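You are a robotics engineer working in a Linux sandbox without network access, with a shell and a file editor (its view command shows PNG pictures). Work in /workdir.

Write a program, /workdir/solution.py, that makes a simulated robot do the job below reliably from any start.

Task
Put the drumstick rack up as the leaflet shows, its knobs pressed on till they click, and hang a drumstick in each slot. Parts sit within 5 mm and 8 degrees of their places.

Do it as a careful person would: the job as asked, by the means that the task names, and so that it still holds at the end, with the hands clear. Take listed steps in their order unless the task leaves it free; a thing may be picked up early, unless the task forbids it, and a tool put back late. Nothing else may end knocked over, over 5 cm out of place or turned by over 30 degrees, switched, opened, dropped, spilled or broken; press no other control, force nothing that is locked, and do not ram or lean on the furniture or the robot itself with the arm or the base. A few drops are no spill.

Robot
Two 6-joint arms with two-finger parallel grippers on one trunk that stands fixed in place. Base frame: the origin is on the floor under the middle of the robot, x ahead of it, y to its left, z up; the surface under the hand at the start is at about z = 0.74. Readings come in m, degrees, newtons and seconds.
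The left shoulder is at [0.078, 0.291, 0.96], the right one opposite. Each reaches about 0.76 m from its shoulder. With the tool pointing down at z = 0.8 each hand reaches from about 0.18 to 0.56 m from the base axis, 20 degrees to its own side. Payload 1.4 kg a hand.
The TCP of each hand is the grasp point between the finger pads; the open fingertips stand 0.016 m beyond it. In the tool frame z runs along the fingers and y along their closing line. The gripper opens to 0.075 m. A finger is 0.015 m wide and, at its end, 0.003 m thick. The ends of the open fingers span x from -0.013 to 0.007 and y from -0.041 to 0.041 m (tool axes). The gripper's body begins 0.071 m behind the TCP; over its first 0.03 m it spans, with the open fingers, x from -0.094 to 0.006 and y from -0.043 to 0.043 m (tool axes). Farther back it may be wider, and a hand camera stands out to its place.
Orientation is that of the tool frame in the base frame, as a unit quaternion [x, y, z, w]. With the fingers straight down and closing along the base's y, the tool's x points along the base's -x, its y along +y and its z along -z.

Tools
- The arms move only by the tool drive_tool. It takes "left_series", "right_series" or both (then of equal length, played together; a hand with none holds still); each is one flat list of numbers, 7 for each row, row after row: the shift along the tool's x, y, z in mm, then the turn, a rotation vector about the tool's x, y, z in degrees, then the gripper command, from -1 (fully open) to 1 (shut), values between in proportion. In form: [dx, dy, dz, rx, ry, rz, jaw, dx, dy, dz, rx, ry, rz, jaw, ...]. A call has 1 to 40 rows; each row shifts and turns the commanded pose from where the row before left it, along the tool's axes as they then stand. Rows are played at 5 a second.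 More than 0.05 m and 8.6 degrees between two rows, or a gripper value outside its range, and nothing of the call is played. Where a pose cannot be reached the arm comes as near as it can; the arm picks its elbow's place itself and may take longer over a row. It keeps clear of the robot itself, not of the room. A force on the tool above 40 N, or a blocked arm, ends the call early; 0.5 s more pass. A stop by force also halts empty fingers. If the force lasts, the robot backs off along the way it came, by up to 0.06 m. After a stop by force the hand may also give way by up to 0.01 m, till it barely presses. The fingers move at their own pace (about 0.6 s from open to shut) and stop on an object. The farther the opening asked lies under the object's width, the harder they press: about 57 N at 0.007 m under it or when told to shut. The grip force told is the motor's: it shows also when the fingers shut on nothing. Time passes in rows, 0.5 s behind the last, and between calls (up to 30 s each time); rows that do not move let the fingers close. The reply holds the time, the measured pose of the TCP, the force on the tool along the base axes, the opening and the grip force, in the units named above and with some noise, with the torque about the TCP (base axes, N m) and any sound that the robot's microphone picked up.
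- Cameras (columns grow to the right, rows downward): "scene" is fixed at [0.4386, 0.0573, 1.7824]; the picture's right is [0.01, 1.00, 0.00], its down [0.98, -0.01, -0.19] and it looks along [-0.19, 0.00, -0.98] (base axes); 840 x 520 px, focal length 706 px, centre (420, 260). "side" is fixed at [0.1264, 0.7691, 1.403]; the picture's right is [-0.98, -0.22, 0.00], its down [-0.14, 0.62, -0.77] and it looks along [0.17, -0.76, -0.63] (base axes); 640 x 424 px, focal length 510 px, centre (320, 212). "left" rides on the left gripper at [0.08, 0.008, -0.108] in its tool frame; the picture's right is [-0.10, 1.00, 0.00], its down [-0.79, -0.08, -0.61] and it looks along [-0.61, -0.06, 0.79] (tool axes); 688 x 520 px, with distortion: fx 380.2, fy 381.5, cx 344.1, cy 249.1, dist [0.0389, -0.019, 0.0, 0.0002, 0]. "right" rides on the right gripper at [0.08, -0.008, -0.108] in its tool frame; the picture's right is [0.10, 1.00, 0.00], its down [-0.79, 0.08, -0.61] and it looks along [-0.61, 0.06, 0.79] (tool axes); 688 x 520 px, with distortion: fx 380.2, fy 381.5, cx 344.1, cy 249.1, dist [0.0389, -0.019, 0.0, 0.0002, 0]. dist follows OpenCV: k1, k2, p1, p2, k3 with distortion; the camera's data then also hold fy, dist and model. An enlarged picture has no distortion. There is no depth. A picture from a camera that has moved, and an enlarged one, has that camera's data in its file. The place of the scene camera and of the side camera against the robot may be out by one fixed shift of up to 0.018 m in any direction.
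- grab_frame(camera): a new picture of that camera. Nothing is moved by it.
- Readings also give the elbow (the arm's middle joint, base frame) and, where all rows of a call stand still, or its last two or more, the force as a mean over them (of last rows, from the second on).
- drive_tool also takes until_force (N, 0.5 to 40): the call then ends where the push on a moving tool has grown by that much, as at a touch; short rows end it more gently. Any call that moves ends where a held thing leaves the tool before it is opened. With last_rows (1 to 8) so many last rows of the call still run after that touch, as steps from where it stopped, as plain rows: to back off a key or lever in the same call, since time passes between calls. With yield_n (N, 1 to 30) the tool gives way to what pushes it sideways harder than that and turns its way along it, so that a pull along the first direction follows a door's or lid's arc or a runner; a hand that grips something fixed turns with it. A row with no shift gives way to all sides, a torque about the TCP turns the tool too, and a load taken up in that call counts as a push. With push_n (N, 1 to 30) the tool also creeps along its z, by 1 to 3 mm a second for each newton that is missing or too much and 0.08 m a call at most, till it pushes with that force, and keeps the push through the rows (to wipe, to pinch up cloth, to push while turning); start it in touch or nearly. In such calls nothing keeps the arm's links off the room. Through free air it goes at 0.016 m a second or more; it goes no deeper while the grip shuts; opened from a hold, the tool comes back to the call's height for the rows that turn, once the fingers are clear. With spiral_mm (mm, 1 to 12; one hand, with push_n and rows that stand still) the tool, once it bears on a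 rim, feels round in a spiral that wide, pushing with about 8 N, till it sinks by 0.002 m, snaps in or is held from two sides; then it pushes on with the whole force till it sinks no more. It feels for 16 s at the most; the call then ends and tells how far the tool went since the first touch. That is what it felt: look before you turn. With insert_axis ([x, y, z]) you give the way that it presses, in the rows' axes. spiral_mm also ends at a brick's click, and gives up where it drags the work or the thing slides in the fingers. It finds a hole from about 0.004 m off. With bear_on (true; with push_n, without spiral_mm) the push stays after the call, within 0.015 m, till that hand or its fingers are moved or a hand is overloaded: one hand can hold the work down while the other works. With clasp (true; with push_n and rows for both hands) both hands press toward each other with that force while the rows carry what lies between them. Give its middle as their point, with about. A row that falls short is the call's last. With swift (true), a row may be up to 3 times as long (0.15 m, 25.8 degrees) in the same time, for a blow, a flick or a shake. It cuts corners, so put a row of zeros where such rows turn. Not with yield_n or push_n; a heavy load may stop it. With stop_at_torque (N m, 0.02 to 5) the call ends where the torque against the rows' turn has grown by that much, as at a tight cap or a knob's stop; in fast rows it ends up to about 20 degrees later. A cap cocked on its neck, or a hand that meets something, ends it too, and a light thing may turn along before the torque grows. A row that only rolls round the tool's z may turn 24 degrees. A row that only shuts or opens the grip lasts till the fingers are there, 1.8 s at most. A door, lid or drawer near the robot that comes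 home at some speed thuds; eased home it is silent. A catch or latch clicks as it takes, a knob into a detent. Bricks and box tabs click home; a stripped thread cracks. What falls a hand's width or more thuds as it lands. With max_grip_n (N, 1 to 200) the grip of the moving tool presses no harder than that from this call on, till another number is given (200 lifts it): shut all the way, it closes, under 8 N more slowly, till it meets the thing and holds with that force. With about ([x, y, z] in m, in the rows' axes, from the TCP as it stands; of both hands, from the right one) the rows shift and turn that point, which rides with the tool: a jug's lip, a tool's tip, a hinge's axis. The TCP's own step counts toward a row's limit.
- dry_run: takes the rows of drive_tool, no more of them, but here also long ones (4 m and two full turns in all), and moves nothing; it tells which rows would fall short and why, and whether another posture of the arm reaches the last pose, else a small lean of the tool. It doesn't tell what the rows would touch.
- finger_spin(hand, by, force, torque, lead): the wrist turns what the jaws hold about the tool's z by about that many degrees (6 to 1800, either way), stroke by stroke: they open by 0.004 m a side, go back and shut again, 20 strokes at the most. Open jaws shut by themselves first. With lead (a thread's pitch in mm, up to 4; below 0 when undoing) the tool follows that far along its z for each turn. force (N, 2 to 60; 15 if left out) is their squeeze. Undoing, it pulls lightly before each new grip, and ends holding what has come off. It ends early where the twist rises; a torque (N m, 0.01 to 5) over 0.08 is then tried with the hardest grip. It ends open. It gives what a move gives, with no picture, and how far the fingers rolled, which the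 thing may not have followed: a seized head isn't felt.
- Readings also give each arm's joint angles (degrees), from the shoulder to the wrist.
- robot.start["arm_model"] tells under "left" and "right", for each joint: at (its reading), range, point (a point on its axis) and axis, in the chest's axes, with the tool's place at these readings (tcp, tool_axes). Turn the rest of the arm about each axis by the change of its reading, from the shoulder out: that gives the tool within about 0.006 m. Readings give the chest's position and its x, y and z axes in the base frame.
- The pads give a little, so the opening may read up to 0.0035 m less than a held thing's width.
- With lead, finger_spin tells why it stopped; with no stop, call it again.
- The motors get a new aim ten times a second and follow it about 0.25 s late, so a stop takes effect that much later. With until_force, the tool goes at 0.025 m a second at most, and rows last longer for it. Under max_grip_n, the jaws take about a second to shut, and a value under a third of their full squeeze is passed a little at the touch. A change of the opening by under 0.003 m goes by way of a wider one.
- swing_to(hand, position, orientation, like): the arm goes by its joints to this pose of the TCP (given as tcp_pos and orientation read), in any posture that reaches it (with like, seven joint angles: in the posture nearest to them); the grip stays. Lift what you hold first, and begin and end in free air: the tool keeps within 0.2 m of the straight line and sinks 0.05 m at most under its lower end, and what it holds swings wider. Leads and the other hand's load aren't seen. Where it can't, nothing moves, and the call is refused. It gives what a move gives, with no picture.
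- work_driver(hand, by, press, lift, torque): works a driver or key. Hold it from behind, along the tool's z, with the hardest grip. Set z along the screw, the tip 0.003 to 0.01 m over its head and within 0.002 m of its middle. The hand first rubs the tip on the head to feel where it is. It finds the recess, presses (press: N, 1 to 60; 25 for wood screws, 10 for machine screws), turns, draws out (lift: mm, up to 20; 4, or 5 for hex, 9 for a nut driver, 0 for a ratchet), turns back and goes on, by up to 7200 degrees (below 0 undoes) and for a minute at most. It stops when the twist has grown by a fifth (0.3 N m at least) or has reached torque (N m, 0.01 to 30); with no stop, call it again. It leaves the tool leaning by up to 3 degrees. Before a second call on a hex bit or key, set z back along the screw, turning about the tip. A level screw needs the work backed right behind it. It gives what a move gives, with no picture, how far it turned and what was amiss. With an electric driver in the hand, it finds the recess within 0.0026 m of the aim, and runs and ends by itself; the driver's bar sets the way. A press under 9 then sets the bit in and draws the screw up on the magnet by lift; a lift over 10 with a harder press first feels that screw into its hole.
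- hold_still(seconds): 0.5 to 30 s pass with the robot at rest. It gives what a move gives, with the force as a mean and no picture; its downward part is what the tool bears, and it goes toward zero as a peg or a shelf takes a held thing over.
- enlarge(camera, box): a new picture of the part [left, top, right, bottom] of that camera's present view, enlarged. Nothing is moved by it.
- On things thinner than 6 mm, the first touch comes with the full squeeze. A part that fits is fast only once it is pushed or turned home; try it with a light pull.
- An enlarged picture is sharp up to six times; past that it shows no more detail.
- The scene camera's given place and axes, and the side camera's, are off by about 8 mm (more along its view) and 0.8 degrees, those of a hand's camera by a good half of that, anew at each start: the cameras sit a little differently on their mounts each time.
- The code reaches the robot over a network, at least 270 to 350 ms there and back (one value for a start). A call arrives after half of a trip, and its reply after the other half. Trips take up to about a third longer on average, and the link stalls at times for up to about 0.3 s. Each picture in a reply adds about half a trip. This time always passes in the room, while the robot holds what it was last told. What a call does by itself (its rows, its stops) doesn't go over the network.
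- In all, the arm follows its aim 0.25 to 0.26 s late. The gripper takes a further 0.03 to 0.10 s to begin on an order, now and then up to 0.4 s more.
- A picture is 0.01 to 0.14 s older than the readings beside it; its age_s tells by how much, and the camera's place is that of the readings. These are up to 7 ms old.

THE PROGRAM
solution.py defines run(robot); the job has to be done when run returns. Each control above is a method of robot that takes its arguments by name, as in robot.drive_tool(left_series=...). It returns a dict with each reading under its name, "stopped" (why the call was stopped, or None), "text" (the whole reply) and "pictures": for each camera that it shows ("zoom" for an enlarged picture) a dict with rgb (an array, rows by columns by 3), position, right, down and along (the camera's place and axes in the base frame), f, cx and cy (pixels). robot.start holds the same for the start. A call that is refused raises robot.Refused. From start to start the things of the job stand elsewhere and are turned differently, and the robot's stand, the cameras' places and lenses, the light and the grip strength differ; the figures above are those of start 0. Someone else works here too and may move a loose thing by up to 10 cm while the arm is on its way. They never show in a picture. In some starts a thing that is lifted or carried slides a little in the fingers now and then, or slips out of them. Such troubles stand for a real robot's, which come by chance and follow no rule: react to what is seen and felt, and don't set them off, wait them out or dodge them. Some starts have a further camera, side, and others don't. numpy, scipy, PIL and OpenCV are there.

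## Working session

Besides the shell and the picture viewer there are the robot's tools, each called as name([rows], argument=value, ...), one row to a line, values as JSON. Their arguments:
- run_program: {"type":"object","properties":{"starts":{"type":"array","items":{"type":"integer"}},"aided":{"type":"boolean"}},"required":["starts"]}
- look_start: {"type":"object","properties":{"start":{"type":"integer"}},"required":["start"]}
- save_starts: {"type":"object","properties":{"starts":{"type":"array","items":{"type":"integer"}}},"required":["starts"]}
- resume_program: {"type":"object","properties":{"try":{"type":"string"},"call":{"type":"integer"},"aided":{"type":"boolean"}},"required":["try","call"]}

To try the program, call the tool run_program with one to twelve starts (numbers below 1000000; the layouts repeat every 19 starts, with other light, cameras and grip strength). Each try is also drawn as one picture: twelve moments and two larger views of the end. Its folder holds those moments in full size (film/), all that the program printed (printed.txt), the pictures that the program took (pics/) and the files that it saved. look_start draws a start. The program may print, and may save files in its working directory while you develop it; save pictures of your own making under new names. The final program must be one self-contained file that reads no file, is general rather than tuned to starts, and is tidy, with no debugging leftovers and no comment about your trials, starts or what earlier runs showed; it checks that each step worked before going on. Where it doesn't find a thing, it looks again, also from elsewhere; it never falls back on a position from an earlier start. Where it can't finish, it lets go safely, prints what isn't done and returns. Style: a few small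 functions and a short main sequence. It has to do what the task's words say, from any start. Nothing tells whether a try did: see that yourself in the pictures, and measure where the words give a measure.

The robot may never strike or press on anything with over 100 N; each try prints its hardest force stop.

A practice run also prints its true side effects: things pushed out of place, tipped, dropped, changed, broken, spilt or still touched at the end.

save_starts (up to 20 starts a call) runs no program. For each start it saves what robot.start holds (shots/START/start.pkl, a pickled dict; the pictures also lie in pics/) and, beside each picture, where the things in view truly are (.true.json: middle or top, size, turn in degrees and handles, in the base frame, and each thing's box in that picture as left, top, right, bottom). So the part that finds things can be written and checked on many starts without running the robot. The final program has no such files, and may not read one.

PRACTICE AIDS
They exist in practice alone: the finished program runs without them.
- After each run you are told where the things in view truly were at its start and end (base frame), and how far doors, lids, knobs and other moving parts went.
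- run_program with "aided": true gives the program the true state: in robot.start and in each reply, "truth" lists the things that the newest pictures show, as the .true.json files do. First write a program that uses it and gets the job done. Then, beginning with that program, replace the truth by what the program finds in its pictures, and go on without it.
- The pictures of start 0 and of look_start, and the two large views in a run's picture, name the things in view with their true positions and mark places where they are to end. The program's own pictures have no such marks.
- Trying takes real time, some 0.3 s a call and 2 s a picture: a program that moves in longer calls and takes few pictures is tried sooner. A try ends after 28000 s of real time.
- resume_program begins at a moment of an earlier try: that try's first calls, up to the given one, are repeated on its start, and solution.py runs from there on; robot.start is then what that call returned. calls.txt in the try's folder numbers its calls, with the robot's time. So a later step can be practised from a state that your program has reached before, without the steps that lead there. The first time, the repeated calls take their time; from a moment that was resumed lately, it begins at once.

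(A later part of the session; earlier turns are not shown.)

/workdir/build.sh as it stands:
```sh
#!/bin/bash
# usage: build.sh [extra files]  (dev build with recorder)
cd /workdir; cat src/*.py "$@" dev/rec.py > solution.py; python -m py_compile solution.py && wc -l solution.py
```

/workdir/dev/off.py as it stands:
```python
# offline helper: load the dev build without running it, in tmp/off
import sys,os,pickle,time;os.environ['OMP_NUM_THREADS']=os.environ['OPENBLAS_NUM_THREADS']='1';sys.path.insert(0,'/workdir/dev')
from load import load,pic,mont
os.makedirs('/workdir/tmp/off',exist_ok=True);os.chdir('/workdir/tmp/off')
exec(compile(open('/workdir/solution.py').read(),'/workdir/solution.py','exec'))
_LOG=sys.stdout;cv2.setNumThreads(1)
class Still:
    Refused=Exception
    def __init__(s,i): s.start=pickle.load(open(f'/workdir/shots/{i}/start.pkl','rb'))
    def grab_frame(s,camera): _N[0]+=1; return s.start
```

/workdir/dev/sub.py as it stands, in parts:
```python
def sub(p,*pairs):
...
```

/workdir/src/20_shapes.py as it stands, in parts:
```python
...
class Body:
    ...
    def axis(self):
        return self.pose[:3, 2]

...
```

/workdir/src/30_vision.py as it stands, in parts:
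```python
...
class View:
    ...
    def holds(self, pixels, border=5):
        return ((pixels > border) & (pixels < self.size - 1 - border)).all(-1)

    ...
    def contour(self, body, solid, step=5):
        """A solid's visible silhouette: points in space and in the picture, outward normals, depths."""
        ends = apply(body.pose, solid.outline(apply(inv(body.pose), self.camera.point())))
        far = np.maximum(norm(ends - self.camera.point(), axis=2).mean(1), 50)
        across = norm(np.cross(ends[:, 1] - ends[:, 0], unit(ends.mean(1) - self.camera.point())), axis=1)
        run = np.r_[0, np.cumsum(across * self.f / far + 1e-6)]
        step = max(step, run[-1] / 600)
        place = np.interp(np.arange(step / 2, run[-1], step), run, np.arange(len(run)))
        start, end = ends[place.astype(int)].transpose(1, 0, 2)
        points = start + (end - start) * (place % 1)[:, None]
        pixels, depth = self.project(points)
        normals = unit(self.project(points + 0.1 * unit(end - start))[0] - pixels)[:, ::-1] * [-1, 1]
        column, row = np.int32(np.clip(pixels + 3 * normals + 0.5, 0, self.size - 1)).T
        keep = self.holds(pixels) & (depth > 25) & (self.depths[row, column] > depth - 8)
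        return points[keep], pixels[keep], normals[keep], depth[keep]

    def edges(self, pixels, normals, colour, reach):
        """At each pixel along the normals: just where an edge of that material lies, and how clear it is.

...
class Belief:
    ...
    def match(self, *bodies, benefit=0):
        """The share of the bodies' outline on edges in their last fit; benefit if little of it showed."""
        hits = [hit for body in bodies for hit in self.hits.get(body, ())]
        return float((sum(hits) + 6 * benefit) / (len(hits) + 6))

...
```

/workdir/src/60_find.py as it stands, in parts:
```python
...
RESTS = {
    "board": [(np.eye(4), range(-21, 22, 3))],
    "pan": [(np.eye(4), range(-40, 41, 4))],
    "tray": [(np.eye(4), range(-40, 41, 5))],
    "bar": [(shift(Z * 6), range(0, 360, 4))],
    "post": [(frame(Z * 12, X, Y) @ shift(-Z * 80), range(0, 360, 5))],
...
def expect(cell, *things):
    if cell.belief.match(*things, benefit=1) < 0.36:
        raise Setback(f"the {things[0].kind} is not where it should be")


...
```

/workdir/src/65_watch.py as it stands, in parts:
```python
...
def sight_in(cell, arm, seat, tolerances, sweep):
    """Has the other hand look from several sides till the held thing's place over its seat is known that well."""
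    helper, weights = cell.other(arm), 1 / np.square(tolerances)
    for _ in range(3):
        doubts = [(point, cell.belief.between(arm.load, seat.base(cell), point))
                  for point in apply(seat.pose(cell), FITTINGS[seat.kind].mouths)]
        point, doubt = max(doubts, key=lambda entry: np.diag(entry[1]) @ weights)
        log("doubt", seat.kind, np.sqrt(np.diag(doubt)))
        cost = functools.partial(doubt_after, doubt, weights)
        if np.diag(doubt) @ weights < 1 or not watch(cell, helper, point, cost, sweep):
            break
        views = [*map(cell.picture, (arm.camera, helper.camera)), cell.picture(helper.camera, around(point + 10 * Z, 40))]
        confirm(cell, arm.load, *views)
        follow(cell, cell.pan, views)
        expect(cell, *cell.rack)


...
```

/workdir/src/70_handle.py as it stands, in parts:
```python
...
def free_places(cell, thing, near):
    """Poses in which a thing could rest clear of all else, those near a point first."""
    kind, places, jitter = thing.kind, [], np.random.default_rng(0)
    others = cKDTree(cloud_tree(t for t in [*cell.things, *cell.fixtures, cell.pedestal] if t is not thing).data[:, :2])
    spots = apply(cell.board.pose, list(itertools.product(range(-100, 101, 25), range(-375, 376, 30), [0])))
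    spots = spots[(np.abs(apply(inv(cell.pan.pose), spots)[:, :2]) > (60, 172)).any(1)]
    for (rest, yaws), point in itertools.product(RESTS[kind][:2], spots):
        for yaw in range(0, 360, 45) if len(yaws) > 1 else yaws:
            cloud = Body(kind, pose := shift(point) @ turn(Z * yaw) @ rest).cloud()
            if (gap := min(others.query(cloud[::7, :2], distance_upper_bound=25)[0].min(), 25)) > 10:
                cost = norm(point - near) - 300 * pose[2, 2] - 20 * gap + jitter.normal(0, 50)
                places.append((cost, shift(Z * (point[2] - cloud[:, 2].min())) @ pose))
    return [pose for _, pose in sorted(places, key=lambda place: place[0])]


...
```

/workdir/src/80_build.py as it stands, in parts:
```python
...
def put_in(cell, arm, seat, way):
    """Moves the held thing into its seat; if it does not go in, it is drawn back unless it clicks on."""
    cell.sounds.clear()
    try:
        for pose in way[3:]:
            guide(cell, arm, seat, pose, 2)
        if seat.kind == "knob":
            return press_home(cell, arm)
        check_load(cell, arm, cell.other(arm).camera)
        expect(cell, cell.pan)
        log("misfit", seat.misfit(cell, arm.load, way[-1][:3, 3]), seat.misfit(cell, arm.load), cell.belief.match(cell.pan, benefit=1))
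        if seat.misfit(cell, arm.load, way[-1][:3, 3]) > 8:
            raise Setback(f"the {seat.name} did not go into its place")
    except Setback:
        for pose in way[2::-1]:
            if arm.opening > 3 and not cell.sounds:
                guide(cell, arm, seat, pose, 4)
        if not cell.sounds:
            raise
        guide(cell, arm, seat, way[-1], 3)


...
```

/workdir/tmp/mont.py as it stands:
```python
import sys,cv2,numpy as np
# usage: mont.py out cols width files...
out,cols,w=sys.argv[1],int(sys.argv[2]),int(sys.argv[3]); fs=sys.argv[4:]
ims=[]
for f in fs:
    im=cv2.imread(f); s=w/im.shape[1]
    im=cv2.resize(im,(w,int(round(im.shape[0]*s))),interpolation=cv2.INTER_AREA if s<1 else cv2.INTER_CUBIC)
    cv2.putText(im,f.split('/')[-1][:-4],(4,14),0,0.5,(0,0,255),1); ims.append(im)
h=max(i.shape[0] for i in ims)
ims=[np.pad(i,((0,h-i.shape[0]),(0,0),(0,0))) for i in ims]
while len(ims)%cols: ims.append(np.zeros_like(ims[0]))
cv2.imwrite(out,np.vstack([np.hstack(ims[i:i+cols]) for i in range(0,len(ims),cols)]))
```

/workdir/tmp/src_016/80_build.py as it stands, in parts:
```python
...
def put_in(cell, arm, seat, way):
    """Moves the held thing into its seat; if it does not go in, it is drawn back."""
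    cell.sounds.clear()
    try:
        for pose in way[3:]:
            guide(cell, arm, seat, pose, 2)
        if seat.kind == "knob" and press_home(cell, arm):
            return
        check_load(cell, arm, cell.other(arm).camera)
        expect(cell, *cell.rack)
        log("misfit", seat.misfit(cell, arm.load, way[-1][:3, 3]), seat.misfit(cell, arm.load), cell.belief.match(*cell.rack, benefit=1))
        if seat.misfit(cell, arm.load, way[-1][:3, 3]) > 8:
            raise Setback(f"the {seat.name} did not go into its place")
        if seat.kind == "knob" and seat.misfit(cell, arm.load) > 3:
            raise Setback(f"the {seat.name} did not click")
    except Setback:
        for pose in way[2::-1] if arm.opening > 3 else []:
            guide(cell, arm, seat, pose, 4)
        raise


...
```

```bash
cd /workdir && grep -E "^\[(13[0-9]|14[0-2]) " tmp/off/log0.txt | cut -c1-200; ls tmp/off | head -20; sed -n 1,200p dev/mock.py
```

```text
[130 288s]   study ['right', 'left', 'left'] boar:0.83 pan:0.74 tray:0.83 bar:0.90 post:0.15 knob:0.68 drum:0.59 drum:0.55 drum:0.06 drum:0.18 drum:0.02 post:0.84 L[0.6, -0.1, 0.7] R[0.2, -0.2, 0.3] 0
[130 288s]      err GRIP [-0.3, -0.0, 0.2, 0.1, -0.0, 0.0]
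[130 288s] strayed? bar 0.77 0.77 [-0.01 -0.    0.02  0.    0.01  0.  ] 
[130 288s] strayed? pan 0.83 0.83 [-0.07  0.14  0.   -0.    0.   -0.01] 
[130 288s] doubt bar [0.42 0.39 0.42]
[131 294s] guide [-0. -0. 31.] [-0.06 -0.04  0.07 -0.    0.01 -0.  ] F [0 0 0]
[133 294s]   study ['right', 'left'] boar:0.81 pan:0.68 tray:0.86 bar:0.87 post:0.08 knob:0.68 drum:0.50 drum:0.50 drum:0.10 drum:0.40 post:0.80 L[0.2, -0.0, 0.0] R[0.1, -0.0, 0.1] 0.3s
[133 294s]      err GRIP [-0.3, -0.0, 0.3, 0.1, -0.0, -0.0]
[133 294s] strayed? bar 0.73 0.74 [-0.02  0.02 -0.    0.22 -0.   -0.08] 
[133 294s] doubt bar [0.38 0.38 0.38]
[134 298s] guide [ 0.   0.  23.5] [-0.07 -0.05  0.04 -0.01  0.01 -0.  ] F [0 0 0]
[135 300s] guide [ 0. -0. 13.] [-0.07 -0.05  0.04 -0.01  0.01 -0.  ] F [0 0 0]
[136 301s] guide [0. 0. 1.] [-0.07 -0.05  0.03 -0.01  0.01 -0.  ] F [0 0 0]
[138 301s]   study ['right', 'left'] boar:0.82 pan:0.20 tray:0.84 bar:0.88 post:0.54 knob:0.68 drum:0.25 drum:0.61 drum:0.26 drum:0.52 drum:0.04 post:0.79 L[0.1, -0.0, 0.0] R[-0.1, 0.0, 0.1] 0.3s
[138 301s]      err GRIP [-0.3, -0.0, 0.3, 0.1, -0.0, -0.0]
[138 301s] strayed? bar 0.74 0.75 [-0.01  0.02 -0.01  0.12 -0.   -0.05] 
[139 306s] guide [ 0.   0.  23.5] [-0.05 -0.05  0.04 -0.01  0.01 -0.01] F [0 0 0]
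[139 306s] guide [-0. -0. 31.] [-0.05 -0.05 -7.46 -0.01  0.01 -0.01] F [0 0 0]
[140 308s] guide [ 0. -0. 50.] [-0.05 -0.05  0.06 -0.    0.01 -0.  ] F [0 0 0]
[140 308s] SETBACK the pan is not where it should be
cell_1084.pkl
cell_1124.pkl
cell_1130.pkl
cell_1176.pkl
cell_1236.pkl
cell_1242.pkl
cell_1260.pkl
cell_1266.pkl
cell_1316.pkl
cell_1330.pkl
cell_1375.pkl
cell_1470.pkl
cell_1692.pkl
cell_1696.pkl
cell_1712.pkl
cell_1782.pkl
cell_1796.pkl
cell_1822.pkl
cell_1848.pkl
cell_1858.pkl
# kinematic mock robot with a crude renderer: python dev/mock.py LAYOUT... ; env DROP=n,n (grasp numbers that get dropped), MOVE=n
import os;os.environ['OMP_NUM_THREADS']=os.environ['OPENBLAS_NUM_THREADS']='1'
exec(open('/workdir/dev/off.py').read());cv2.setNumThreads(1)
COL={'yellow':(200,170,50),'steel':(165,165,170),'chrome':(165,165,170),'red':(190,60,60),'black':(35,35,35),'bore':(40,40,40),'slate':(60,60,64),'skin':(205,150,125),None:(45,45,48)}
class Mock:
    class Refused(Exception): pass
    def __init__(s,i):
        import json
        s.rng=np.random.default_rng(i);s.s0=pickle.load(open(f'/workdir/shots/{i}/start.pkl','rb'));s.t=0;s.grasps=0
        s.drop=[int(x) for x in os.environ.get('DROP','').split(',') if x]
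        th={}
        for c in ('scene','side','left','right'):
            for t in json.load(open(f'/workdir/shots/{i}/pics/000_{c}.true.json'))['things']: th[t['name'],tuple(t['centre'])]=t
        b=np.array([t['centre'] for t in th.values() if 'board' in t['name']][0])*1000;b[2]=754
        s.things=[Body('board',shift(b)),Body('pan',shift(b+[50,-20,0])),Body('tray',shift(b+[0,290,0])),Body('bar',shift(b+[-95,-20,8]))]+[Body('post',frame(b+[-30,y,16],X,Y)) for y in(-250,-315)]
        K=[np.array(t['centre'])*1000-10*Z for t in th.values() if 'knob' in t['name']]+[b+[-100,-390,0]]
        s.things+=[Body('knob',shift(k)) for k in K[:2]]
        s.things+=[Body('drumstick',shift(b+[x,y,0])@turn(Z*a)@RESTS['drumstick'][0][0]) for x,y,a in((-97,309,-87),(-46,271,86),(2,309,-88),(44,271,95),(98,309,-92))]
        s.arms={h:Arm(h,s.s0) for h in SIDE}
        for a in s.arms.values():
            a.step(a.state,s.rng.normal(0,.8,30)*ARM_DOUBT);a.camera.state=nudged(a.told_mount,s.rng.normal(0,1,6)*[3,3,3,.3,.3,.3])
        s.scene=Body('scene',nudged(told_pose(s.s0['pictures']['scene']),s.rng.normal(0,1,6)*[9,9,9,.5,.5,.5]))
        s.start={**s.reply(),'pictures':{c:s.shot(c) for c in('scene','left','right')}}
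    def reply(s,**k):
        r={'stopped':None,'text':'','time_s':s.t}
        for h,a in s.arms.items(): r.update({h+'_tcp_pos':a.reading[:3,3]/1000,h+'_orientation':Rotation.from_matrix(a.reading[:3,:3]).as_quat(),h+'_opening':a.opening/1000,h+'_wrist_force':[0,0,0],h+'_grip_force':0})
        return {**r,**k}
    def shot(s,c,box=None):
        s.t+=1.2;p={k:v for k,v in s.s0['pictures'][c].items() if k not in('dist','fy')};H,W=p['rgb'].shape[:2]
        if c in s.arms: T=s.arms[c].reading@s.arms[c].told_mount;p.update(position=T[:3,3]/1000,down=T[:3,1],along=T[:3,2])
        if box: k=W/(box[2]-box[0]);p.update(f=p['f']*k,cx=(p['cx']-box[0])*k,cy=(p['cy']-box[1])*k)
        v=View(p,s.arms[c].camera if c in s.arms else s.scene);im=np.full((2*H,2*W,3),205,'u1');F=[];Ci=inv(v.camera.pose)
        def add(P,col,z=None):
            L=apply(Ci,P)
            if L[:,2].max()<25: return
            if L[:,2].min()<25:
                Q=[]
                for a,b in zip(L,np.roll(L,-1,0)):
                    if a[2]>=25: Q.append(a)
                    if (a[2]>=25)!=(b[2]>=25): Q.append(a+(b-a)*(25-a[2])/(b[2]-a[2]))
                L=np.array(Q)
            F.append((z or L[:,2].mean(),np.int32(np.clip(((v.centre+v.f*L[:,:2]/L[:,2:])*2+.5),-3e4,3e4)*16),col))
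        for n,b in enumerate(s.things+[Body('pedestal')]+[x for a in s.arms.values() for x in(a,*a.links)]):
            T=b.pose;eye=apply(inv(T),v.camera.point())
            for so in b.solids:
                fr=so.facing(eye)>0;flat=not so.hides and so.colour!='bore'
                for P in apply(T,so.quads[fr[1:-1]]): add(P,tuple(c*(.75 if b.kind in('pan','post') else .9) for c in COL[so.colour]),1e5-n if flat else None)
                for P in apply(T,so.a[[0,-1]][fr[[0,-1],0]]): add(P,COL[so.colour],1e5-n if flat else apply(Ci,P)[:,2].mean()-5 if so.colour=='bore' else None)
        for z,P,col in sorted(F,key=lambda f:-f[0]): cv2.fillPoly(im,[P],col,8,4)
        p['rgb']=cv2.resize(im,(W,H),interpolation=cv2.INTER_AREA);return p
    def grab_frame(s,camera): return {'pictures':{camera:s.shot(camera)}}
    def enlarge(s,camera,box): return {'pictures':{'zoom':s.shot(camera,box)}}
    def rest(s,t):
        H={'post':4,'bar':144,'knob':153,'drumstick':159}
        for k,y in [(e.kind,e.y+(e.below.y if e.below else 0)) for e in SEATS]:
            p=s.things[1].point(0,y,H[k])
            if k==t.kind and norm(t.point()-p)<14: t.state=frame(p,Z,t.pose[:3,1])
    def fall(s,t):
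        rests=RESTS[t.kind];p=t.middle();p[2]=754;b=s.things[0].point();t.parent=None
        for k in range(300):
            t.state=shift(p+np.r_[s.rng.normal(0,20+k/2,2),0])@turn(Z*s.rng.uniform(-180,180)*(.08 if t.kind=='bar' else 1))@rests[s.rng.integers(len(rests))][0]
            t.state=shift(Z*(754-t.cloud()[:,2].min()))@t.state
            if cloud_tree([o for o in s.things if o is not t]).query(t.cloud())[0].min()>8 and (abs(t.cloud()-b)[:,:2]<[150,440]).all(): break
        log('MOCK fell',t.kind,t.point()-b,t.axis)
    def drive_tool(s,**k):
        out={}
        for h,a in s.arms.items():
            if h+'_series' not in k: continue
            R=np.reshape(k[h+'_series'],(-1,7));assert 0<len(R)<=40 and norm(R[:,:3],axis=1).max()<50 and norm(R[:,3:6],axis=1).max()<8.6 and abs(R[:,6]).max()<=1
            s.t+=.8+.2*len(R);o=s.arms['left' if h=='right' else 'right'];tree=cloud_tree([t for t in s.things if t is not a.load]+[o,*o.links]);worst=99
            for n,r in enumerate(R):
                a.stand(a.reading@nudged(np.eye(4),r[:6]))
                if joint_room(a.q)<-2: log('MOCK joint limit',h,a.q)
                want=37.5*(1-r[6])
                if a.load and want>a.opening: a.load.state=a.load.pose;a.load.parent=None;log('MOCK released',a.load.kind,apply(inv(s.things[1].pose),a.load.point()),a.load.axis);s.rest(a.load);a.load=None
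                if not a.load:
                    for t in s.things[3:]:
                        L=apply(inv(a.pose),t.cloud());L=L[(L[:,0]<7)&(L[:,0]>-22+L[:,2])&(L[:,2]<16)&(L[:,2]>-30)&(abs(L[:,1])<a.opening/2)]
                        if len(L) and np.ptp(L[:,1])>want:
                            t.state=shift(-Y*(L[:,1].max()+L[:,1].min())/2)@inv(a.pose)@t.pose;t.parent=a;a.load=t;want=np.ptp(L[:,1])-1;s.grasps+=1;break
                    a.opening=want;a.solids=gripper_solids(round(want))
                s.light=k.get('max_grip_n',0)==4 if 'max_grip_n' in k else getattr(s,'light',0)
                if s.light and a.load and a.load.point()[2]>880: a.load.state=inv(a.pose)@frame(a.load.point(),Z,a.load.pose[:3,1])
                worst=min(worst,tree.query(a.cloud(),distance_upper_bound=20)[0].min(),a.cloud()[:,2].min()-752)
                if a.load and s.grasps in s.drop and n>6: s.fall(a.load);a.load=None;a.opening=0;a.solids=gripper_solids(0);out['stopped']='dropped';break
            if worst<2: log('MOCK near miss',h,round(worst,1))
            if a.load and a.load.kind=='knob' and 140<apply(inv(s.things[1].pose),a.load.point())[2]<154: out['heard']='snap'
        return s.reply(**out)
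if __name__=='__main__':
    for i in sys.argv[1:]:
        os.system('rm -f v*.jpg');_N[:]=0,0;_LOG=open(f'log{i}.txt','w',buffering=1);m=Mock(int(i));run(m)
        print(i,'calls',_N[0],'sim s',round(m.t),[(t.kind[:4],*apply(inv(m.things[1].pose),t.point()).round().astype(int).tolist()) for t in m.things[3:]])
```

```bash
cd /workdir && cat dev/rec.py; cat dev/sub.py; ps aux --sort=-%cpu | head -5 | cut -c1-150
```

```text
import pickle as _pickle, time as _time, traceback as _tb, cv2 as _cv2
_LOG=open('log.txt','w',buffering=1); _REC=open('rec.pkl','wb'); _N=[0,0.0]
np.set_printoptions(precision=2,suppress=True,linewidth=170)
_TRUTH={}
_MID={'post':(80,'rack post'),'bar':(4.5,'slotted bar'),'knob':(10,'post knob'),'drumstick':(-53.6,'chicken drumstick'),'pan':(17,'drip pan')}
def log(*a): print('[%d %.0fs]'%tuple(_N),*a,file=_LOG)
def note(kind,**k): _pickle.dump((kind,_N[0],k,None),_REC); _REC.flush()
def _pack(r):
    r=dict(r); r['pictures']={c:{**p,'rgb':_cv2.imencode('.jpg',p['rgb'][...,::-1],[_cv2.IMWRITE_JPEG_QUALITY,98,_cv2.IMWRITE_JPEG_SAMPLING_FACTOR,_cv2.IMWRITE_JPEG_SAMPLING_FACTOR_444])[1]} for c,p in r.get('pictures',{}).items()}
    return r
class _Rec:
    def __init__(s,robot):
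        s._r=robot; s.start=robot.start; s.Refused=robot.Refused; s.spent={}
        _pickle.dump(('start',0,{},_pack(robot.start)),_REC)
    def __getattr__(s,name):
        def call(**k):
            t=_time.time(); _N[0]+=1
            r=getattr(s._r,name)(**k)
            a=s.spent.setdefault(name,[0,0]); a[0]+=1; a[1]=round(a[1]+_time.time()-t,1)
            _N[1]=r.get('time_s',_N[1])
            _pickle.dump((name,_N[0],k,_pack(r)),_REC); _REC.flush()
            extra={a:b for a,b in r.items() if not a.startswith(('left_','right_','chest','left joints','right joints')) and a not in('text','time_s','pictures','truth') and b}
            if r.get('truth'): _TRUTH[_N[0]]=r['truth']
            if extra: log('   reply',name,extra)
            return r
        return call
def _overlay(view,bodies):
    im=np.clip(view.rgb,0,255).astype('u1')
    for b in bodies:
        for s in b.solids:
            if not (s.colour and s.slack): continue
            P,px,n,d=view.contour(b,s)
            if not len(P): continue
            hit=Outline(view,b,s,np.eye(6),np.zeros((6,6))).pull(0)[2]>.5
            for p,h in zip(px,hit): _cv2.circle(im,tuple(np.int32(p*16)),14,(0,255,0) if h else (0,0,255),-1,_cv2.LINE_AA,4)
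    return im
_study=Cell.study; _picture=Cell.picture
def _pic(c,*a,**k):
    v=_picture(c,*a,**k); v.n=_N[0]; return v
def _st(c,*views,**k):
    before={b:b.pose for b in c.arms+c.things}; t=_time.time()
    r=_study(c,*views,**k)
    for v in views:
        im=_overlay(v,c.things+[c.pedestal]); _cv2.putText(im,str(getattr(v,'n',0)),(4,22),0,.8,(255,0,255),2)
        _cv2.imwrite('v%03d.jpg'%getattr(v,'n',0),im[...,::-1])
    log('  study',[v.camera.kind for v in views],' '.join('%s:%.2f'%(b.kind[:4],c.belief.match(b)) for b in c.things if c.belief.match(b)>0),
        ' '.join('%s%s'%(a.hand[0].upper(),(a.point()-before[a][:3,3]).round(1).tolist()) for a in c.arms),'%.1fs'%(_time.time()-t))
    T=[t for v in views for t in _TRUTH.get(getattr(v,'n',0),[])];o=[]
    for b in c.things:
        if b.kind in _MID and c.belief.match(b)>0:
            E=[(b.point(0,0,_MID[b.kind][0])-np.array(t['centre'])*1000,t) for t in T if t['name']==_MID[b.kind][1]]
            if E:
                e,t=min(E,key=lambda e:norm(e[0]))
                if 2.5<norm(e)<30 or b.parent.kind=='grip': o.append('%s%s'%(b.kind[:4],e.round(1).tolist())+(' yaw %s tilt %s (est %.0f)'%(t['yaw'],t.get('tilt'),angle(b.axis,Z)) if b.parent is not c.level else ''))
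    for a in c.arms:
        if a.load: o.append('GRIP %s'%twist_between(shift(Z*a.grasp.depth),a.grip.state).round(1).tolist())
    if o: log('     err',*o)
    return r
Cell.study=_st; Cell.picture=_pic
_run=run
def run(robot):
    r=_Rec(robot); t=_time.time()
    try: _run(r)
    except Exception: log(_tb.format_exc()); print("EXC",_tb.format_exc().splitlines()[-1])
    finally: log('real %.0f s'%(_time.time()-t),r.spent,'cpu %.0f'%_time.process_time())
def save(cell):
    """dev: store the cell so that resume_program can go on from this call"""
    cell.drive(cell.left,STILL)
    bodies=[];ids={}
    def enc(v):
        if isinstance(v,(Body,Belief,View)):
            if id(v) not in ids:
                ids[id(v)]=len(bodies);bodies.append(None);i=ids[id(v)]
                bodies[i]=(type(v).__name__,{k:enc(x) for k,x in v.__dict__.items() if k not in('solids','hits','rgb','depths','backdrop')})
            return ('@',ids[id(v)])
        if isinstance(v,set): return ('S',[enc(x) for x in v])
        if isinstance(v,list): return ('L',[enc(x) for x in v])
        if isinstance(v,dict): return ('D',[(enc(k),enc(x)) for k,x in v.items()])
        if isinstance(v,Grasp): return ('G',tuple(v))
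        return ('V',v)
    top={k:enc(v) for k,v in cell.__dict__.items() if k!='robot'};top['misses']=('V',[])
    _pickle.dump((top,bodies),open('cell_%d.pkl'%round(_N[1]*10),'wb'));log('SAVED call',_N[0])
def restore(robot):
    import glob
    f=sorted(glob.glob('/workdir/runs/*/cell_%d.pkl'%round(robot.start['time_s']*10)))
    if not f: return None
    top,bodies=_pickle.load(open(f[-1],'rb'));objs=[object.__new__(globals()[n]) for n,_ in bodies]
    def dec(e):
        t,v=e
        return objs[v] if t=='@' else {dec(x) for x in v} if t=='S' else Grasp(*v) if t=='G' else [dec(x) for x in v] if t=='L' else {dec(k):dec(x) for k,x in v} if t=='D' else v
    for o,(n,d) in zip(objs,bodies):
        o.__dict__.update({k:dec(v) for k,v in d.items()})
        if isinstance(o,Body): o.solids=SHAPES.get(o.kind,[])
    cell=object.__new__(Cell);cell.__dict__.update({k:dec(v) for k,v in top.items()});cell.robot=robot
    cell.belief.hits={}
    for a in cell.arms: a.read(robot.start)
    log('restored',f[-1]);return cell
def sub(p,*pairs):
    import glob
    p=glob.glob('/workdir/src/'+p+'*')[0] if p[0].isdigit() else '/workdir/'+p;s=open(p).read()
    for a,b in zip(pairs[::2],pairs[1::2]):
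        if isinstance(a,tuple):
            i=s.index(a[0]);j=s.index(a[1],i+1) if a[1] else len(s);s=s[:i]+b+s[j:]
        else:
            assert s.count(a)==1,(p,s.count(a),a);s=s.replace(a,b)
    open(p,'w').write(s)
USER       PID %CPU %MEM    VSZ   RSS TTY      STAT START   TIME COMMAND
root         1  0.4  0.3  67168 14240 ?        S<Ll Dec22   1:39 /process_api --firecracker-init --addr 0.0.0.0:2024 --max-ws-buffer-size 32768 --bloc
root      3288  0.4  0.0      0     0 ?        I    Dec22   1:12 [kdamond.0]
root      7187  0.0  0.0      0     0 ?        I    02:32   0:02 [kworker/1:1-virtio_vsock]
```

```bash
cd /workdir && cat dev/off.py; ls -la --time-style=full-iso tmp/off/v13[5-9].jpg; python tmp/mont.py tmp/a.png 2 688 tmp/off/v137.jpg tmp/off/v138.jpg
```

```text
# offline helper: load the dev build without running it, in tmp/off
import sys,os,pickle,time;os.environ['OMP_NUM_THREADS']=os.environ['OPENBLAS_NUM_THREADS']='1';sys.path.insert(0,'/workdir/dev')
from load import load,pic,mont
os.makedirs('/workdir/tmp/off',exist_ok=True);os.chdir('/workdir/tmp/off')
exec(compile(open('/workdir/solution.py').read(),'/workdir/solution.py','exec'))
_LOG=sys.stdout;cv2.setNumThreads(1)
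class Still:
    Refused=Exception
    def __init__(s,i): s.start=pickle.load(open(f'/workdir/shots/{i}/start.pkl','rb'))
    def grab_frame(s,camera): _N[0]+=1; return s.start
-rw-r--r-- 1 agent agent 38479 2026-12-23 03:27:09.152417334 +0000 tmp/off/v137.jpg
-rw-r--r-- 1 agent agent 32753 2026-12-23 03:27:09.168258124 +0000 tmp/off/v138.jpg
```

View /workdir/tmp/a.png

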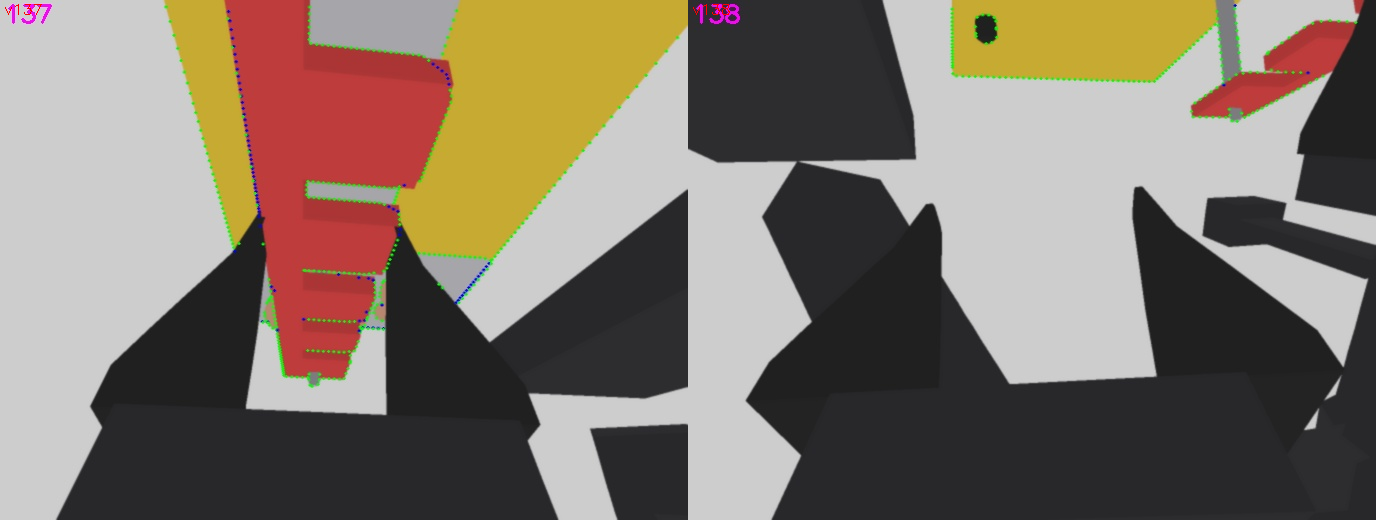

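```bash
cd /workdir && cat > tmp/e1.py <<'EOF'
import sys;sys.path.insert(0,'dev')
from sub import sub
sub('30',"""        column, row = np.int32(np.clip(pixels + 3 * normals + 0.5, 0, self.size - 1)).T
        keep = self.holds(pixels) & (depth > 25) & (self.depths[row, column] > depth - 8)
""","""        keep = self.holds(pixels) & (depth > 25)
        for outward, bulge in ((3, 8), (-2, 60)):
            column, row = np.int32(np.clip(pixels + outward * normals + 0.5, 0, self.size - 1)).T
            keep &= self.depths[row, column] > depth - bulge
""")
sub('80',"        expect(cell, cell.pan)\n","        expect(cell, *cell.rack)\n","cell.belief.match(cell.pan, benefit=1))","cell.belief.match(*cell.rack, benefit=1))")
sub('70',"""    for (rest, yaws), point in itertools.product(RESTS[kind][:2], spots):
""","""    rests = [(rest, yaws) for rest, yaws in RESTS[kind][:2] if rest[2, 2] * thing.axis[2] > -0.7]
    for (rest, yaws), point in itertools.product(rests, spots):
""")
sub('dev/off.py',"os.makedirs('/workdir/tmp/off',exist_ok=True);os.chdir('/workdir/tmp/off')","_D='/workdir/tmp/off'+os.environ.get('D','');os.makedirs(_D,exist_ok=True);os.chdir(_D)")
sub('dev/mock.py',"k.get('max_grip_n',0)==4","k.get('max_grip_n',0)<10")
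EOF
python tmp/e1.py && ./build.sh && rm -f tmp/off/cell_*.pkl
```

```text
1850 solution.py
```

run_program(starts=[20,19,100,104,106,107,108,110,112,113], aided=true)

```text
start 20: the program ran to its end; ended at 1070 s after 424 calls; force stops 0; side effects: none; picture: runs/018_start20/film.png
truly, at the start (base frame, m): rack post middle [0.37, -0.161, 0.77], turned -90.0 degrees; rack post middle [0.37, -0.226, 0.77], turned -90.0 degrees; slotted bar middle [0.225, 0.07, 0.766], turned -90.0 degrees; chicken drumstick middle [0.223, 0.399, 0.775], turned 3.0 degrees; chicken drumstick middle [0.274, 0.361, 0.775], turned 176.0 degrees; chicken drumstick middle [0.322, 0.399, 0.775], turned 2.0 degrees; chicken drumstick middle [0.365, 0.361, 0.775], turned -175.0 degrees; chicken drumstick middle [0.418, 0.399, 0.775], turned -2.0 degrees; post knob middle [0.245, -0.303, 0.764], turned -76.0 degrees; post knob middle [0.18, -0.207, 0.764], turned -122.0 degrees; steel chicken tray middle [0.32, 0.38, 0.761], turned -90.0 degrees; drip pan middle [0.37, 0.07, 0.771], turned -90.0 degrees; long yellow board middle [0.32, 0.09, 0.755], turned -90.0 degrees; drumstick rack leaflet middle [0.57, 0.09, 0.873], turned -90.0 degrees
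truly, at the end (base frame, m): rack post middle [0.37, 0.22, 0.838], turned -3.0 degrees; rack post middle [0.37, -0.08, 0.838], turned -3.0 degrees; slotted bar middle [0.37, 0.07, 0.902], turned -90.0 degrees; chicken drumstick middle [0.371, 0.172, 0.859], turned 90.0 degrees; chicken drumstick middle [0.369, -0.036, 0.859], turned 90.0 degrees; chicken drumstick middle [0.371, 0.016, 0.859], turned 88.0 degrees; chicken drumstick middle [0.368, 0.068, 0.859], turned 91.0 degrees; chicken drumstick middle [0.371, 0.122, 0.859], turned 89.0 degrees; post knob middle [0.37, 0.221, 0.917], turned -60.0 degrees; post knob middle [0.37, -0.079, 0.917], turned 17.0 degrees; steel chicken tray middle [0.32, 0.38, 0.761], turned -90.0 degrees; long yellow board middle [0.32, 0.09, 0.755], turned -90.0 degrees

start 19: the program ran to its end; ended at 977 s after 401 calls; force stops 0; side effects: none; picture: runs/018_start19/film.png
truly, at the start (base frame, m): rack post middle [0.42, -0.21, 0.77], turned -90.0 degrees; rack post middle [0.42, -0.275, 0.77], turned -90.0 degrees; slotted bar middle [0.275, 0.02, 0.766], turned -90.0 degrees; chicken drumstick middle [0.273, 0.349, 0.775], turned 3.0 degrees; chicken drumstick middle [0.324, 0.311, 0.775], turned 176.0 degrees; chicken drumstick middle [0.372, 0.349, 0.775], turned 2.0 degrees; chicken drumstick middle [0.414, 0.311, 0.775], turned -175.0 degrees; chicken drumstick middle [0.468, 0.349, 0.775], turned -2.0 degrees; post knob middle [0.333, -0.11, 0.764], turned 165.0 degrees; post knob middle [0.254, -0.278, 0.764], turned -41.0 degrees; long yellow board middle [0.37, 0.04, 0.755], turned -90.0 degrees; drip pan middle [0.42, 0.02, 0.771], turned -90.0 degrees; steel chicken tray middle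 [0.37, 0.33, 0.761], turned -90.0 degrees; drumstick rack leaflet middle [0.624, 0.029, 0.873], turned -91.0 degrees
truly, at the end (base frame, m): rack post middle [0.42, -0.13, 0.838], turned -33.0 degrees; rack post middle [0.42, 0.17, 0.838], turned -24.0 degrees; slotted bar middle [0.42, 0.02, 0.902], turned -90.0 degrees; chicken drumstick middle [0.42, -0.033, 0.859], turned 90.0 degrees; chicken drumstick middle [0.421, -0.086, 0.859], turned 90.0 degrees; chicken drumstick middle [0.42, 0.02, 0.859], turned 91.0 degrees; chicken drumstick middle [0.423, 0.072, 0.859], turned 90.0 degrees; chicken drumstick middle [0.42, 0.124, 0.859], turned 89.0 degrees; post knob middle [0.42, 0.171, 0.917], turned -117.0 degrees; post knob middle [0.42, -0.13, 0.917], turned 125.0 degrees; steel chicken tray middle [0.37, 0.33, 0.761], turned -90.0 degrees

start 100: the program ran to its end; ended at 579 s after 102 calls; force stops 0; side effects: none; picture: runs/018_start100/film.png
truly, at the start (base frame, m): rack post middle [0.42, -0.211, 0.77], turned -90.0 degrees; rack post middle [0.42, -0.276, 0.77], turned -90.0 degrees; slotted bar middle [0.275, 0.02, 0.766], turned -90.0 degrees; chicken drumstick middle [0.273, 0.349, 0.775], turned 3.0 degrees; chicken drumstick middle [0.324, 0.311, 0.775], turned 176.0 degrees; chicken drumstick middle [0.372, 0.349, 0.775], turned 2.0 degrees; chicken drumstick middle [0.415, 0.311, 0.775], turned -175.0 degrees; chicken drumstick middle [0.468, 0.349, 0.775], turned -2.0 degrees; post knob middle [0.26, -0.176, 0.764], turned 31.0 degrees; post knob middle [0.276, -0.314, 0.764], turned 166.0 degrees; long yellow board middle [0.37, 0.04, 0.755], turned -90.0 degrees; drip pan middle [0.42, 0.02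, 0.771], turned -90.0 degrees; steel chicken tray middle [0.37, 0.33, 0.761], turned -90.0 degrees; drumstick rack leaflet middle [0.625, 0.012, 0.873], turned -91.0 degrees
truly, at the end (base frame, m): rack post middle [0.42, -0.211, 0.77], turned -90.0 degrees; rack post middle [0.42, -0.276, 0.77], turned -90.0 degrees; slotted bar middle [0.275, 0.02, 0.766], turned -90.0 degrees; chicken drumstick middle [0.273, 0.349, 0.775], turned 3.0 degrees; chicken drumstick middle [0.324, 0.311, 0.775], turned 176.0 degrees; chicken drumstick middle [0.372, 0.349, 0.775], turned 2.0 degrees; chicken drumstick middle [0.415, 0.311, 0.775], turned -175.0 degrees; chicken drumstick middle [0.468, 0.349, 0.775], turned -2.0 degrees; post knob middle [0.26, -0.176, 0.764], turned 31.0 degrees; post knob middle [0.276, -0.314, 0.764], turned 166.0 degrees; steel chicken tray middle [0.37, 0.33, 0.761], turned -90.0 degrees
Setback: no post can be reached
Setback: no post can be reached
Setback: no post can be reached
Setback: no post can be reached
Setback: no post can be reached
Setback: no post can be reached
Setback: no post can be reached
Not done: the left post
Not done: the right post
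Not done: the bar
Not done: the left knob
Not done: the right knob
Not done: the drumstick 1 from the right
Not done: the drumstick 2 from the right
Not done: the drumstick 3 from the right
Not done: the drumstick 4 from the right
Not done: the drumstick 5 from the right

start 104: the program ran to its end; ended at 996 s after 395 calls; force stops 0; side effects: none; picture: runs/018_start104/film.png
truly, at the start (base frame, m): rack post middle [0.42, -0.21, 0.77], turned -90.0 degrees; rack post middle [0.42, -0.275, 0.77], turned -90.0 degrees; slotted bar middle [0.275, 0.02, 0.766], turned -90.0 degrees; chicken drumstick middle [0.273, 0.349, 0.775], turned 3.0 degrees; chicken drumstick middle [0.324, 0.311, 0.775], turned 176.0 degrees; chicken drumstick middle [0.372, 0.349, 0.775], turned 2.0 degrees; chicken drumstick middle [0.414, 0.311, 0.775], turned -175.0 degrees; chicken drumstick middle [0.468, 0.349, 0.775], turned -2.0 degrees; post knob middle [0.266, -0.223, 0.764], turned 41.0 degrees; post knob middle [0.316, -0.371, 0.764], turned 71.0 degrees; drip pan middle [0.42, 0.02, 0.771], turned -90.0 degrees; long yellow board middle [0.37, 0.04, 0.755], turned -90.0 degrees; steel chicken tray middle [0.37, 0.33, 0.761], turned -90.0 degrees; drumstick rack leaflet middle [0.62, 0.04, 0.873], turned -90.0 degrees
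truly, at the end (base frame, m): rack post middle [0.42, -0.13, 0.838], turned -18.0 degrees; rack post middle [0.42, 0.17, 0.838], turned -4.0 degrees; slotted bar middle [0.421, 0.02, 0.902], turned -90.0 degrees; chicken drumstick middle [0.42, -0.033, 0.859], turned 91.0 degrees; chicken drumstick middle [0.421, -0.087, 0.859], turned 91.0 degrees; chicken drumstick middle [0.42, 0.019, 0.859], turned 91.0 degrees; chicken drumstick middle [0.42, 0.072, 0.859], turned 91.0 degrees; chicken drumstick middle [0.42, 0.126, 0.859], turned 91.0 degrees; post knob middle [0.42, 0.171, 0.917], turned 83.0 degrees; post knob middle [0.421, -0.13, 0.917], turned -106.0 degrees; steel chicken tray middle [0.37, 0.33, 0.761], turned -90.0 degrees

start 106: the program ran to its end; ended at 1025 s after 419 calls; force stops 0; side effects: none; picture: runs/018_start106/film.png
truly, at the start (base frame, m): rack post middle [0.42, -0.11, 0.77], turned -90.0 degrees; rack post middle [0.42, -0.175, 0.77], turned -90.0 degrees; slotted bar middle [0.275, 0.12, 0.766], turned -90.0 degrees; chicken drumstick middle [0.273, 0.449, 0.775], turned 3.0 degrees; chicken drumstick middle [0.324, 0.411, 0.775], turned 176.0 degrees; chicken drumstick middle [0.372, 0.449, 0.775], turned 2.0 degrees; chicken drumstick middle [0.414, 0.411, 0.775], turned -175.0 degrees; chicken drumstick middle [0.468, 0.449, 0.775], turned -2.0 degrees; post knob middle [0.472, -0.227, 0.764], turned 55.0 degrees; post knob middle [0.393, -0.277, 0.764], turned -36.0 degrees; long yellow board middle [0.37, 0.14, 0.755], turned -90.0 degrees; drip pan middle [0.42, 0.12, 0.771], turned -90.0 degrees; steel chicken tray middle [0.37, 0.43, 0.761], turned -90.0 degrees; drumstick rack leaflet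 middle [0.632, 0.022, 0.873], turned -90.0 degrees
truly, at the end (base frame, m): rack post middle [0.42, -0.03, 0.838], turned -15.0 degrees; rack post middle [0.42, 0.27, 0.838], turned 0.0 degrees; slotted bar middle [0.419, 0.12, 0.902], turned -90.0 degrees; chicken drumstick middle [0.419, 0.067, 0.859], turned 91.0 degrees; chicken drumstick middle [0.419, 0.013, 0.859], turned 89.0 degrees; chicken drumstick middle [0.419, 0.119, 0.859], turned 90.0 degrees; chicken drumstick middle [0.419, 0.172, 0.859], turned 90.0 degrees; chicken drumstick middle [0.419, 0.227, 0.859], turned 92.0 degrees; post knob middle [0.42, 0.27, 0.917], turned 35.0 degrees; post knob middle [0.42, -0.03, 0.917], turned -39.0 degrees; steel chicken tray middle [0.37, 0.43, 0.761], turned -90.0 degrees; long yellow board middle [0.37, 0.14, 0.755], turned -90.0 degrees; drip pan middle [0.42, 0.12, 0.771], turned -90.0 degrees

start 107: the program ran to its end; ended at 1065 s after 428 calls; force stops 0; side effects: none; picture: runs/018_start107/film.png
truly, at the start (base frame, m): rack post middle [0.42, -0.16, 0.77], turned -90.0 degrees; rack post middle [0.42, -0.225, 0.77], turned -90.0 degrees; slotted bar middle [0.275, 0.07, 0.766], turned -90.0 degrees; chicken drumstick middle [0.273, 0.399, 0.775], turned 3.0 degrees; chicken drumstick middle [0.324, 0.361, 0.775], turned 176.0 degrees; chicken drumstick middle [0.372, 0.399, 0.775], turned 2.0 degrees; chicken drumstick middle [0.414, 0.361, 0.775], turned -175.0 degrees; chicken drumstick middle [0.468, 0.399, 0.775], turned -2.0 degrees; post knob middle [0.314, -0.324, 0.764], turned -20.0 degrees; post knob middle [0.449, -0.259, 0.764], turned 4.0 degrees; long yellow board middle [0.37, 0.09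, 0.755], turned -90.0 degrees; drip pan middle [0.42, 0.07, 0.771], turned -90.0 degrees; steel chicken tray middle [0.37, 0.38, 0.761], turned -90.0 degrees; drumstick rack leaflet middle [0.629, 0.055, 0.873], turned -89.0 degrees
truly, at the end (base frame, m): rack post middle [0.42, -0.079, 0.838], turned -19.0 degrees; rack post middle [0.42, 0.221, 0.838], turned -1.0 degrees; slotted bar middle [0.421, 0.071, 0.902], turned -90.0 degrees; chicken drumstick middle [0.422, 0.017, 0.859], turned 90.0 degrees; chicken drumstick middle [0.421, -0.035, 0.859], turned 90.0 degrees; chicken drumstick middle [0.422, 0.071, 0.859], turned 90.0 degrees; chicken drumstick middle [0.421, 0.123, 0.859], turned 90.0 degrees; chicken drumstick middle [0.42, 0.177, 0.859], turned 91.0 degrees; post knob middle [0.42, 0.221, 0.917], turned -92.0 degrees; post knob middle [0.421, -0.079, 0.917], turned -148.0 degrees; steel chicken tray middle [0.37, 0.38, 0.761], turned -90.0 degrees

start 108: the program ran to its end; ended at 933 s after 392 calls; force stops 0; side effects: none; picture: runs/018_start108/film.png
truly, at the start (base frame, m): rack post middle [0.42, -0.11, 0.77], turned -90.0 degrees; rack post middle [0.42, -0.175, 0.77], turned -90.0 degrees; slotted bar middle [0.275, 0.12, 0.766], turned -90.0 degrees; chicken drumstick middle [0.273, 0.449, 0.775], turned 3.0 degrees; chicken drumstick middle [0.324, 0.411, 0.775], turned 176.0 degrees; chicken drumstick middle [0.372, 0.449, 0.775], turned 2.0 degrees; chicken drumstick middle [0.414, 0.411, 0.775], turned -175.0 degrees; chicken drumstick middle [0.468, 0.449, 0.775], turned -2.0 degrees; post knob middle [0.261, -0.225, 0.764], turned -36.0 degrees; post knob middle [0.327, -0.006, 0.764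], turned 20.0 degrees; long yellow board middle [0.37, 0.14, 0.755], turned -90.0 degrees; steel chicken tray middle [0.37, 0.43, 0.761], turned -90.0 degrees; drip pan middle [0.42, 0.12, 0.771], turned -90.0 degrees; drumstick rack leaflet middle [0.624, 0.128, 0.873], turned -90.0 degrees
truly, at the end (base frame, m): rack post middle [0.42, -0.03, 0.838], turned -19.0 degrees; rack post middle [0.42, 0.27, 0.838], turned -8.0 degrees; slotted bar middle [0.421, 0.12, 0.902], turned -90.0 degrees; chicken drumstick middle [0.422, 0.067, 0.859], turned -91.0 degrees; chicken drumstick middle [0.421, 0.014, 0.859], turned 91.0 degrees; chicken drumstick middle [0.421, 0.12, 0.859], turned 90.0 degrees; chicken drumstick middle [0.422, 0.174, 0.859], turned 90.0 degrees; chicken drumstick middle [0.424, 0.225, 0.859], turned 91.0 degrees; post knob middle [0.42, -0.03, 0.917], turned -156.0 degrees; post knob middle [0.421, 0.27, 0.917], turned -20.0 degrees; steel chicken tray middle [0.37, 0.43, 0.761], turned -90.0 degrees; long yellow board middle [0.37, 0.14, 0.755], turned -90.0 degrees; drip pan middle [0.42, 0.12, 0.771], turned -90.0 degrees

start 110: the program ran to its end; ended at 1092 s after 435 calls; force stops 0; side effects: none; picture: runs/018_start110/film.png
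truly, at the start (base frame, m): rack post middle [0.42, -0.161, 0.77], turned -90.0 degrees; rack post middle [0.42, -0.226, 0.77], turned -90.0 degrees; slotted bar middle [0.275, 0.07, 0.766], turned -90.0 degrees; chicken drumstick middle [0.273, 0.399, 0.775], turned 3.0 degrees; chicken drumstick middle [0.324, 0.361, 0.775], turned 176.0 degrees; chicken drumstick middle [0.372, 0.399, 0.775], turned 2.0 degrees; chicken drumstick middle [0.415, 0.361, 0.775], turned -175.0 degrees; chicken drumstick middle [0.468, 0.399, 0.775], turned -2.0 degrees; post knob middle [0.439, -0.28, 0.764], turned 177.0 degrees; post knob middle [0.294, -0.317, 0.764], turned -92.0 degrees; long yellow board middle [0.37, 0.09, 0.755], turned -90.0 degrees; drip pan middle [0.42, 0.07, 0.771], turned -90.0 degrees; steel chicken tray middle [0.37, 0.38, 0.761], turned -90.0 degrees; drumstick rack leaflet middle [0.63, 0.027, 0.873], turned -89.0 degrees
truly, at the end (base frame, m): rack post middle [0.42, -0.08, 0.838], turned 162.0 degrees; rack post middle [0.42, 0.22, 0.838], turned 2.0 degrees; slotted bar middle [0.42, 0.07, 0.902], turned -90.0 degrees; chicken drumstick middle [0.42, 0.122, 0.859], turned 90.0 degrees; chicken drumstick middle [0.418, -0.036, 0.859], turned 90.0 degrees; chicken drumstick middle [0.42, 0.016, 0.859], turned 90.0 degrees; chicken drumstick middle [0.42, 0.07, 0.859], turned 90.0 degrees; chicken drumstick middle [0.421, 0.175, 0.859], turned 90.0 degrees; post knob middle [0.42, -0.08, 0.917], turned 4.0 degrees; post knob middle [0.42, 0.22, 0.917], turned -61.0 degrees; steel chicken tray middle [0.37, 0.38, 0.761], turned -90.0 degrees; long yellow board middle [0.37, 0.09, 0.755], turned -90.0 degrees

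start 112: the program ran to its end; ended at 1276 s after 473 calls; force stops 0; side effects: none; picture: runs/018_start112/film.png
truly, at the start (base frame, m): rack post middle [0.42, -0.211, 0.77], turned -90.0 degrees; rack post middle [0.42, -0.276, 0.77], turned -90.0 degrees; slotted bar middle [0.275, 0.02, 0.766], turned -90.0 degrees; chicken drumstick middle [0.273, 0.349, 0.775], turned 3.0 degrees; chicken drumstick middle [0.324, 0.311, 0.775], turned 176.0 degrees; chicken drumstick middle [0.372, 0.349, 0.775], turned 2.0 degrees; chicken drumstick middle [0.415, 0.311, 0.775], turned -175.0 degrees; chicken drumstick middle [0.468, 0.349, 0.775], turned -2.0 degrees; post knob middle [0.226, -0.165, 0.764], turned -175.0 degrees; post knob middle [0.364, -0.321, 0.764], turned -172.0 degrees; drip pan middle [0.42, 0.02, 0.771], turned -90.0 degrees; long yellow board middle [0.37, 0.04, 0.755], turned -90.0 degrees; steel chicken tray middle [0.37, 0.33, 0.761], turned -90.0 degrees; drumstick rack leaflet middle [0.623, 0.036, 0.873], turned -89.0 degrees
truly, at the end (base frame, m): rack post middle [0.42, -0.13, 0.838], turned -18.0 degrees; rack post middle [0.42, 0.17, 0.838], turned -4.0 degrees; slotted bar middle [0.42, 0.021, 0.902], turned -90.0 degrees; chicken drumstick middle [0.418, 0.021, 0.859], turned 91.0 degrees; chicken drumstick middle [0.42, -0.085, 0.859], turned 89.0 degrees; chicken drumstick middle [0.42, -0.032, 0.859], turned 90.0 degrees; chicken drumstick middle [0.42, 0.072, 0.859], turned 90.0 degrees; chicken drumstick middle [0.42, 0.126, 0.859], turned 90.0 degrees; post knob middle [0.42, 0.17, 0.917], turned -136.0 degrees; post knob middle [0.42, -0.13, 0.917], turned -65.0 degrees; steel chicken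 tray middle [0.37, 0.33, 0.761], turned -90.0 degrees
Setback: the knob is not where it should be
Setback: the drumstick slipped out of the fingers
Setback: the drumstick slipped out of the fingers

start 113: the program ran to its end; ended at 1266 s after 468 calls; force stops 0; side effects: none; picture: runs/018_start113/film.png
truly, at the start (base frame, m): rack post middle [0.42, -0.21, 0.77], turned -90.0 degrees; rack post middle [0.42, -0.275, 0.77], turned -90.0 degrees; slotted bar middle [0.275, 0.02, 0.766], turned -90.0 degrees; chicken drumstick middle [0.273, 0.349, 0.775], turned 3.0 degrees; chicken drumstick middle [0.324, 0.311, 0.775], turned 176.0 degrees; chicken drumstick middle [0.372, 0.349, 0.775], turned 2.0 degrees; chicken drumstick middle [0.414, 0.311, 0.775], turned -175.0 degrees; chicken drumstick middle [0.468, 0.349, 0.775], turned -2.0 degrees; post knob middle [0.312, -0.272, 0.764], turned -54.0 degrees; post knob middle [0.297, -0.345, 0.764], turned 150.0 degrees; steel chicken tray middle [0.37, 0.33, 0.761], turned -90.0 degrees; long yellow board middle [0.37, 0.04, 0.755], turned -90.0 degrees; drip pan middle [0.42, 0.02, 0.771], turned -90.0 degrees; drumstick rack leaflet middle [0.626, 0.011, 0.873], turned -90.0 degrees
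truly, at the end (base frame, m): rack post middle [0.42, -0.13, 0.838], turned -32.0 degrees; rack post middle [0.42, 0.17, 0.838], turned 0.0 degrees; slotted bar middle [0.421, 0.02, 0.902], turned -90.0 degrees; chicken drumstick middle [0.422, -0.033, 0.859], turned 90.0 degrees; chicken drumstick middle [0.421, -0.085, 0.859], turned 89.0 degrees; chicken drumstick middle [0.42, 0.022, 0.859], turned 95.0 degrees; chicken drumstick middle [0.42, 0.074, 0.859], turned 92.0 degrees; chicken drumstick middle [0.422, 0.125, 0.859], turned 90.0 degrees; post knob middle [0.42, 0.169, 0.917], turned 16.0 degrees; post knob middle [0.42, -0.13, 0.917], turned 60.0 degrees; steel chicken tray middle [0.37, 0.33, 0.761], turned -90.0 degrees
Setback: no knob can be reached
```

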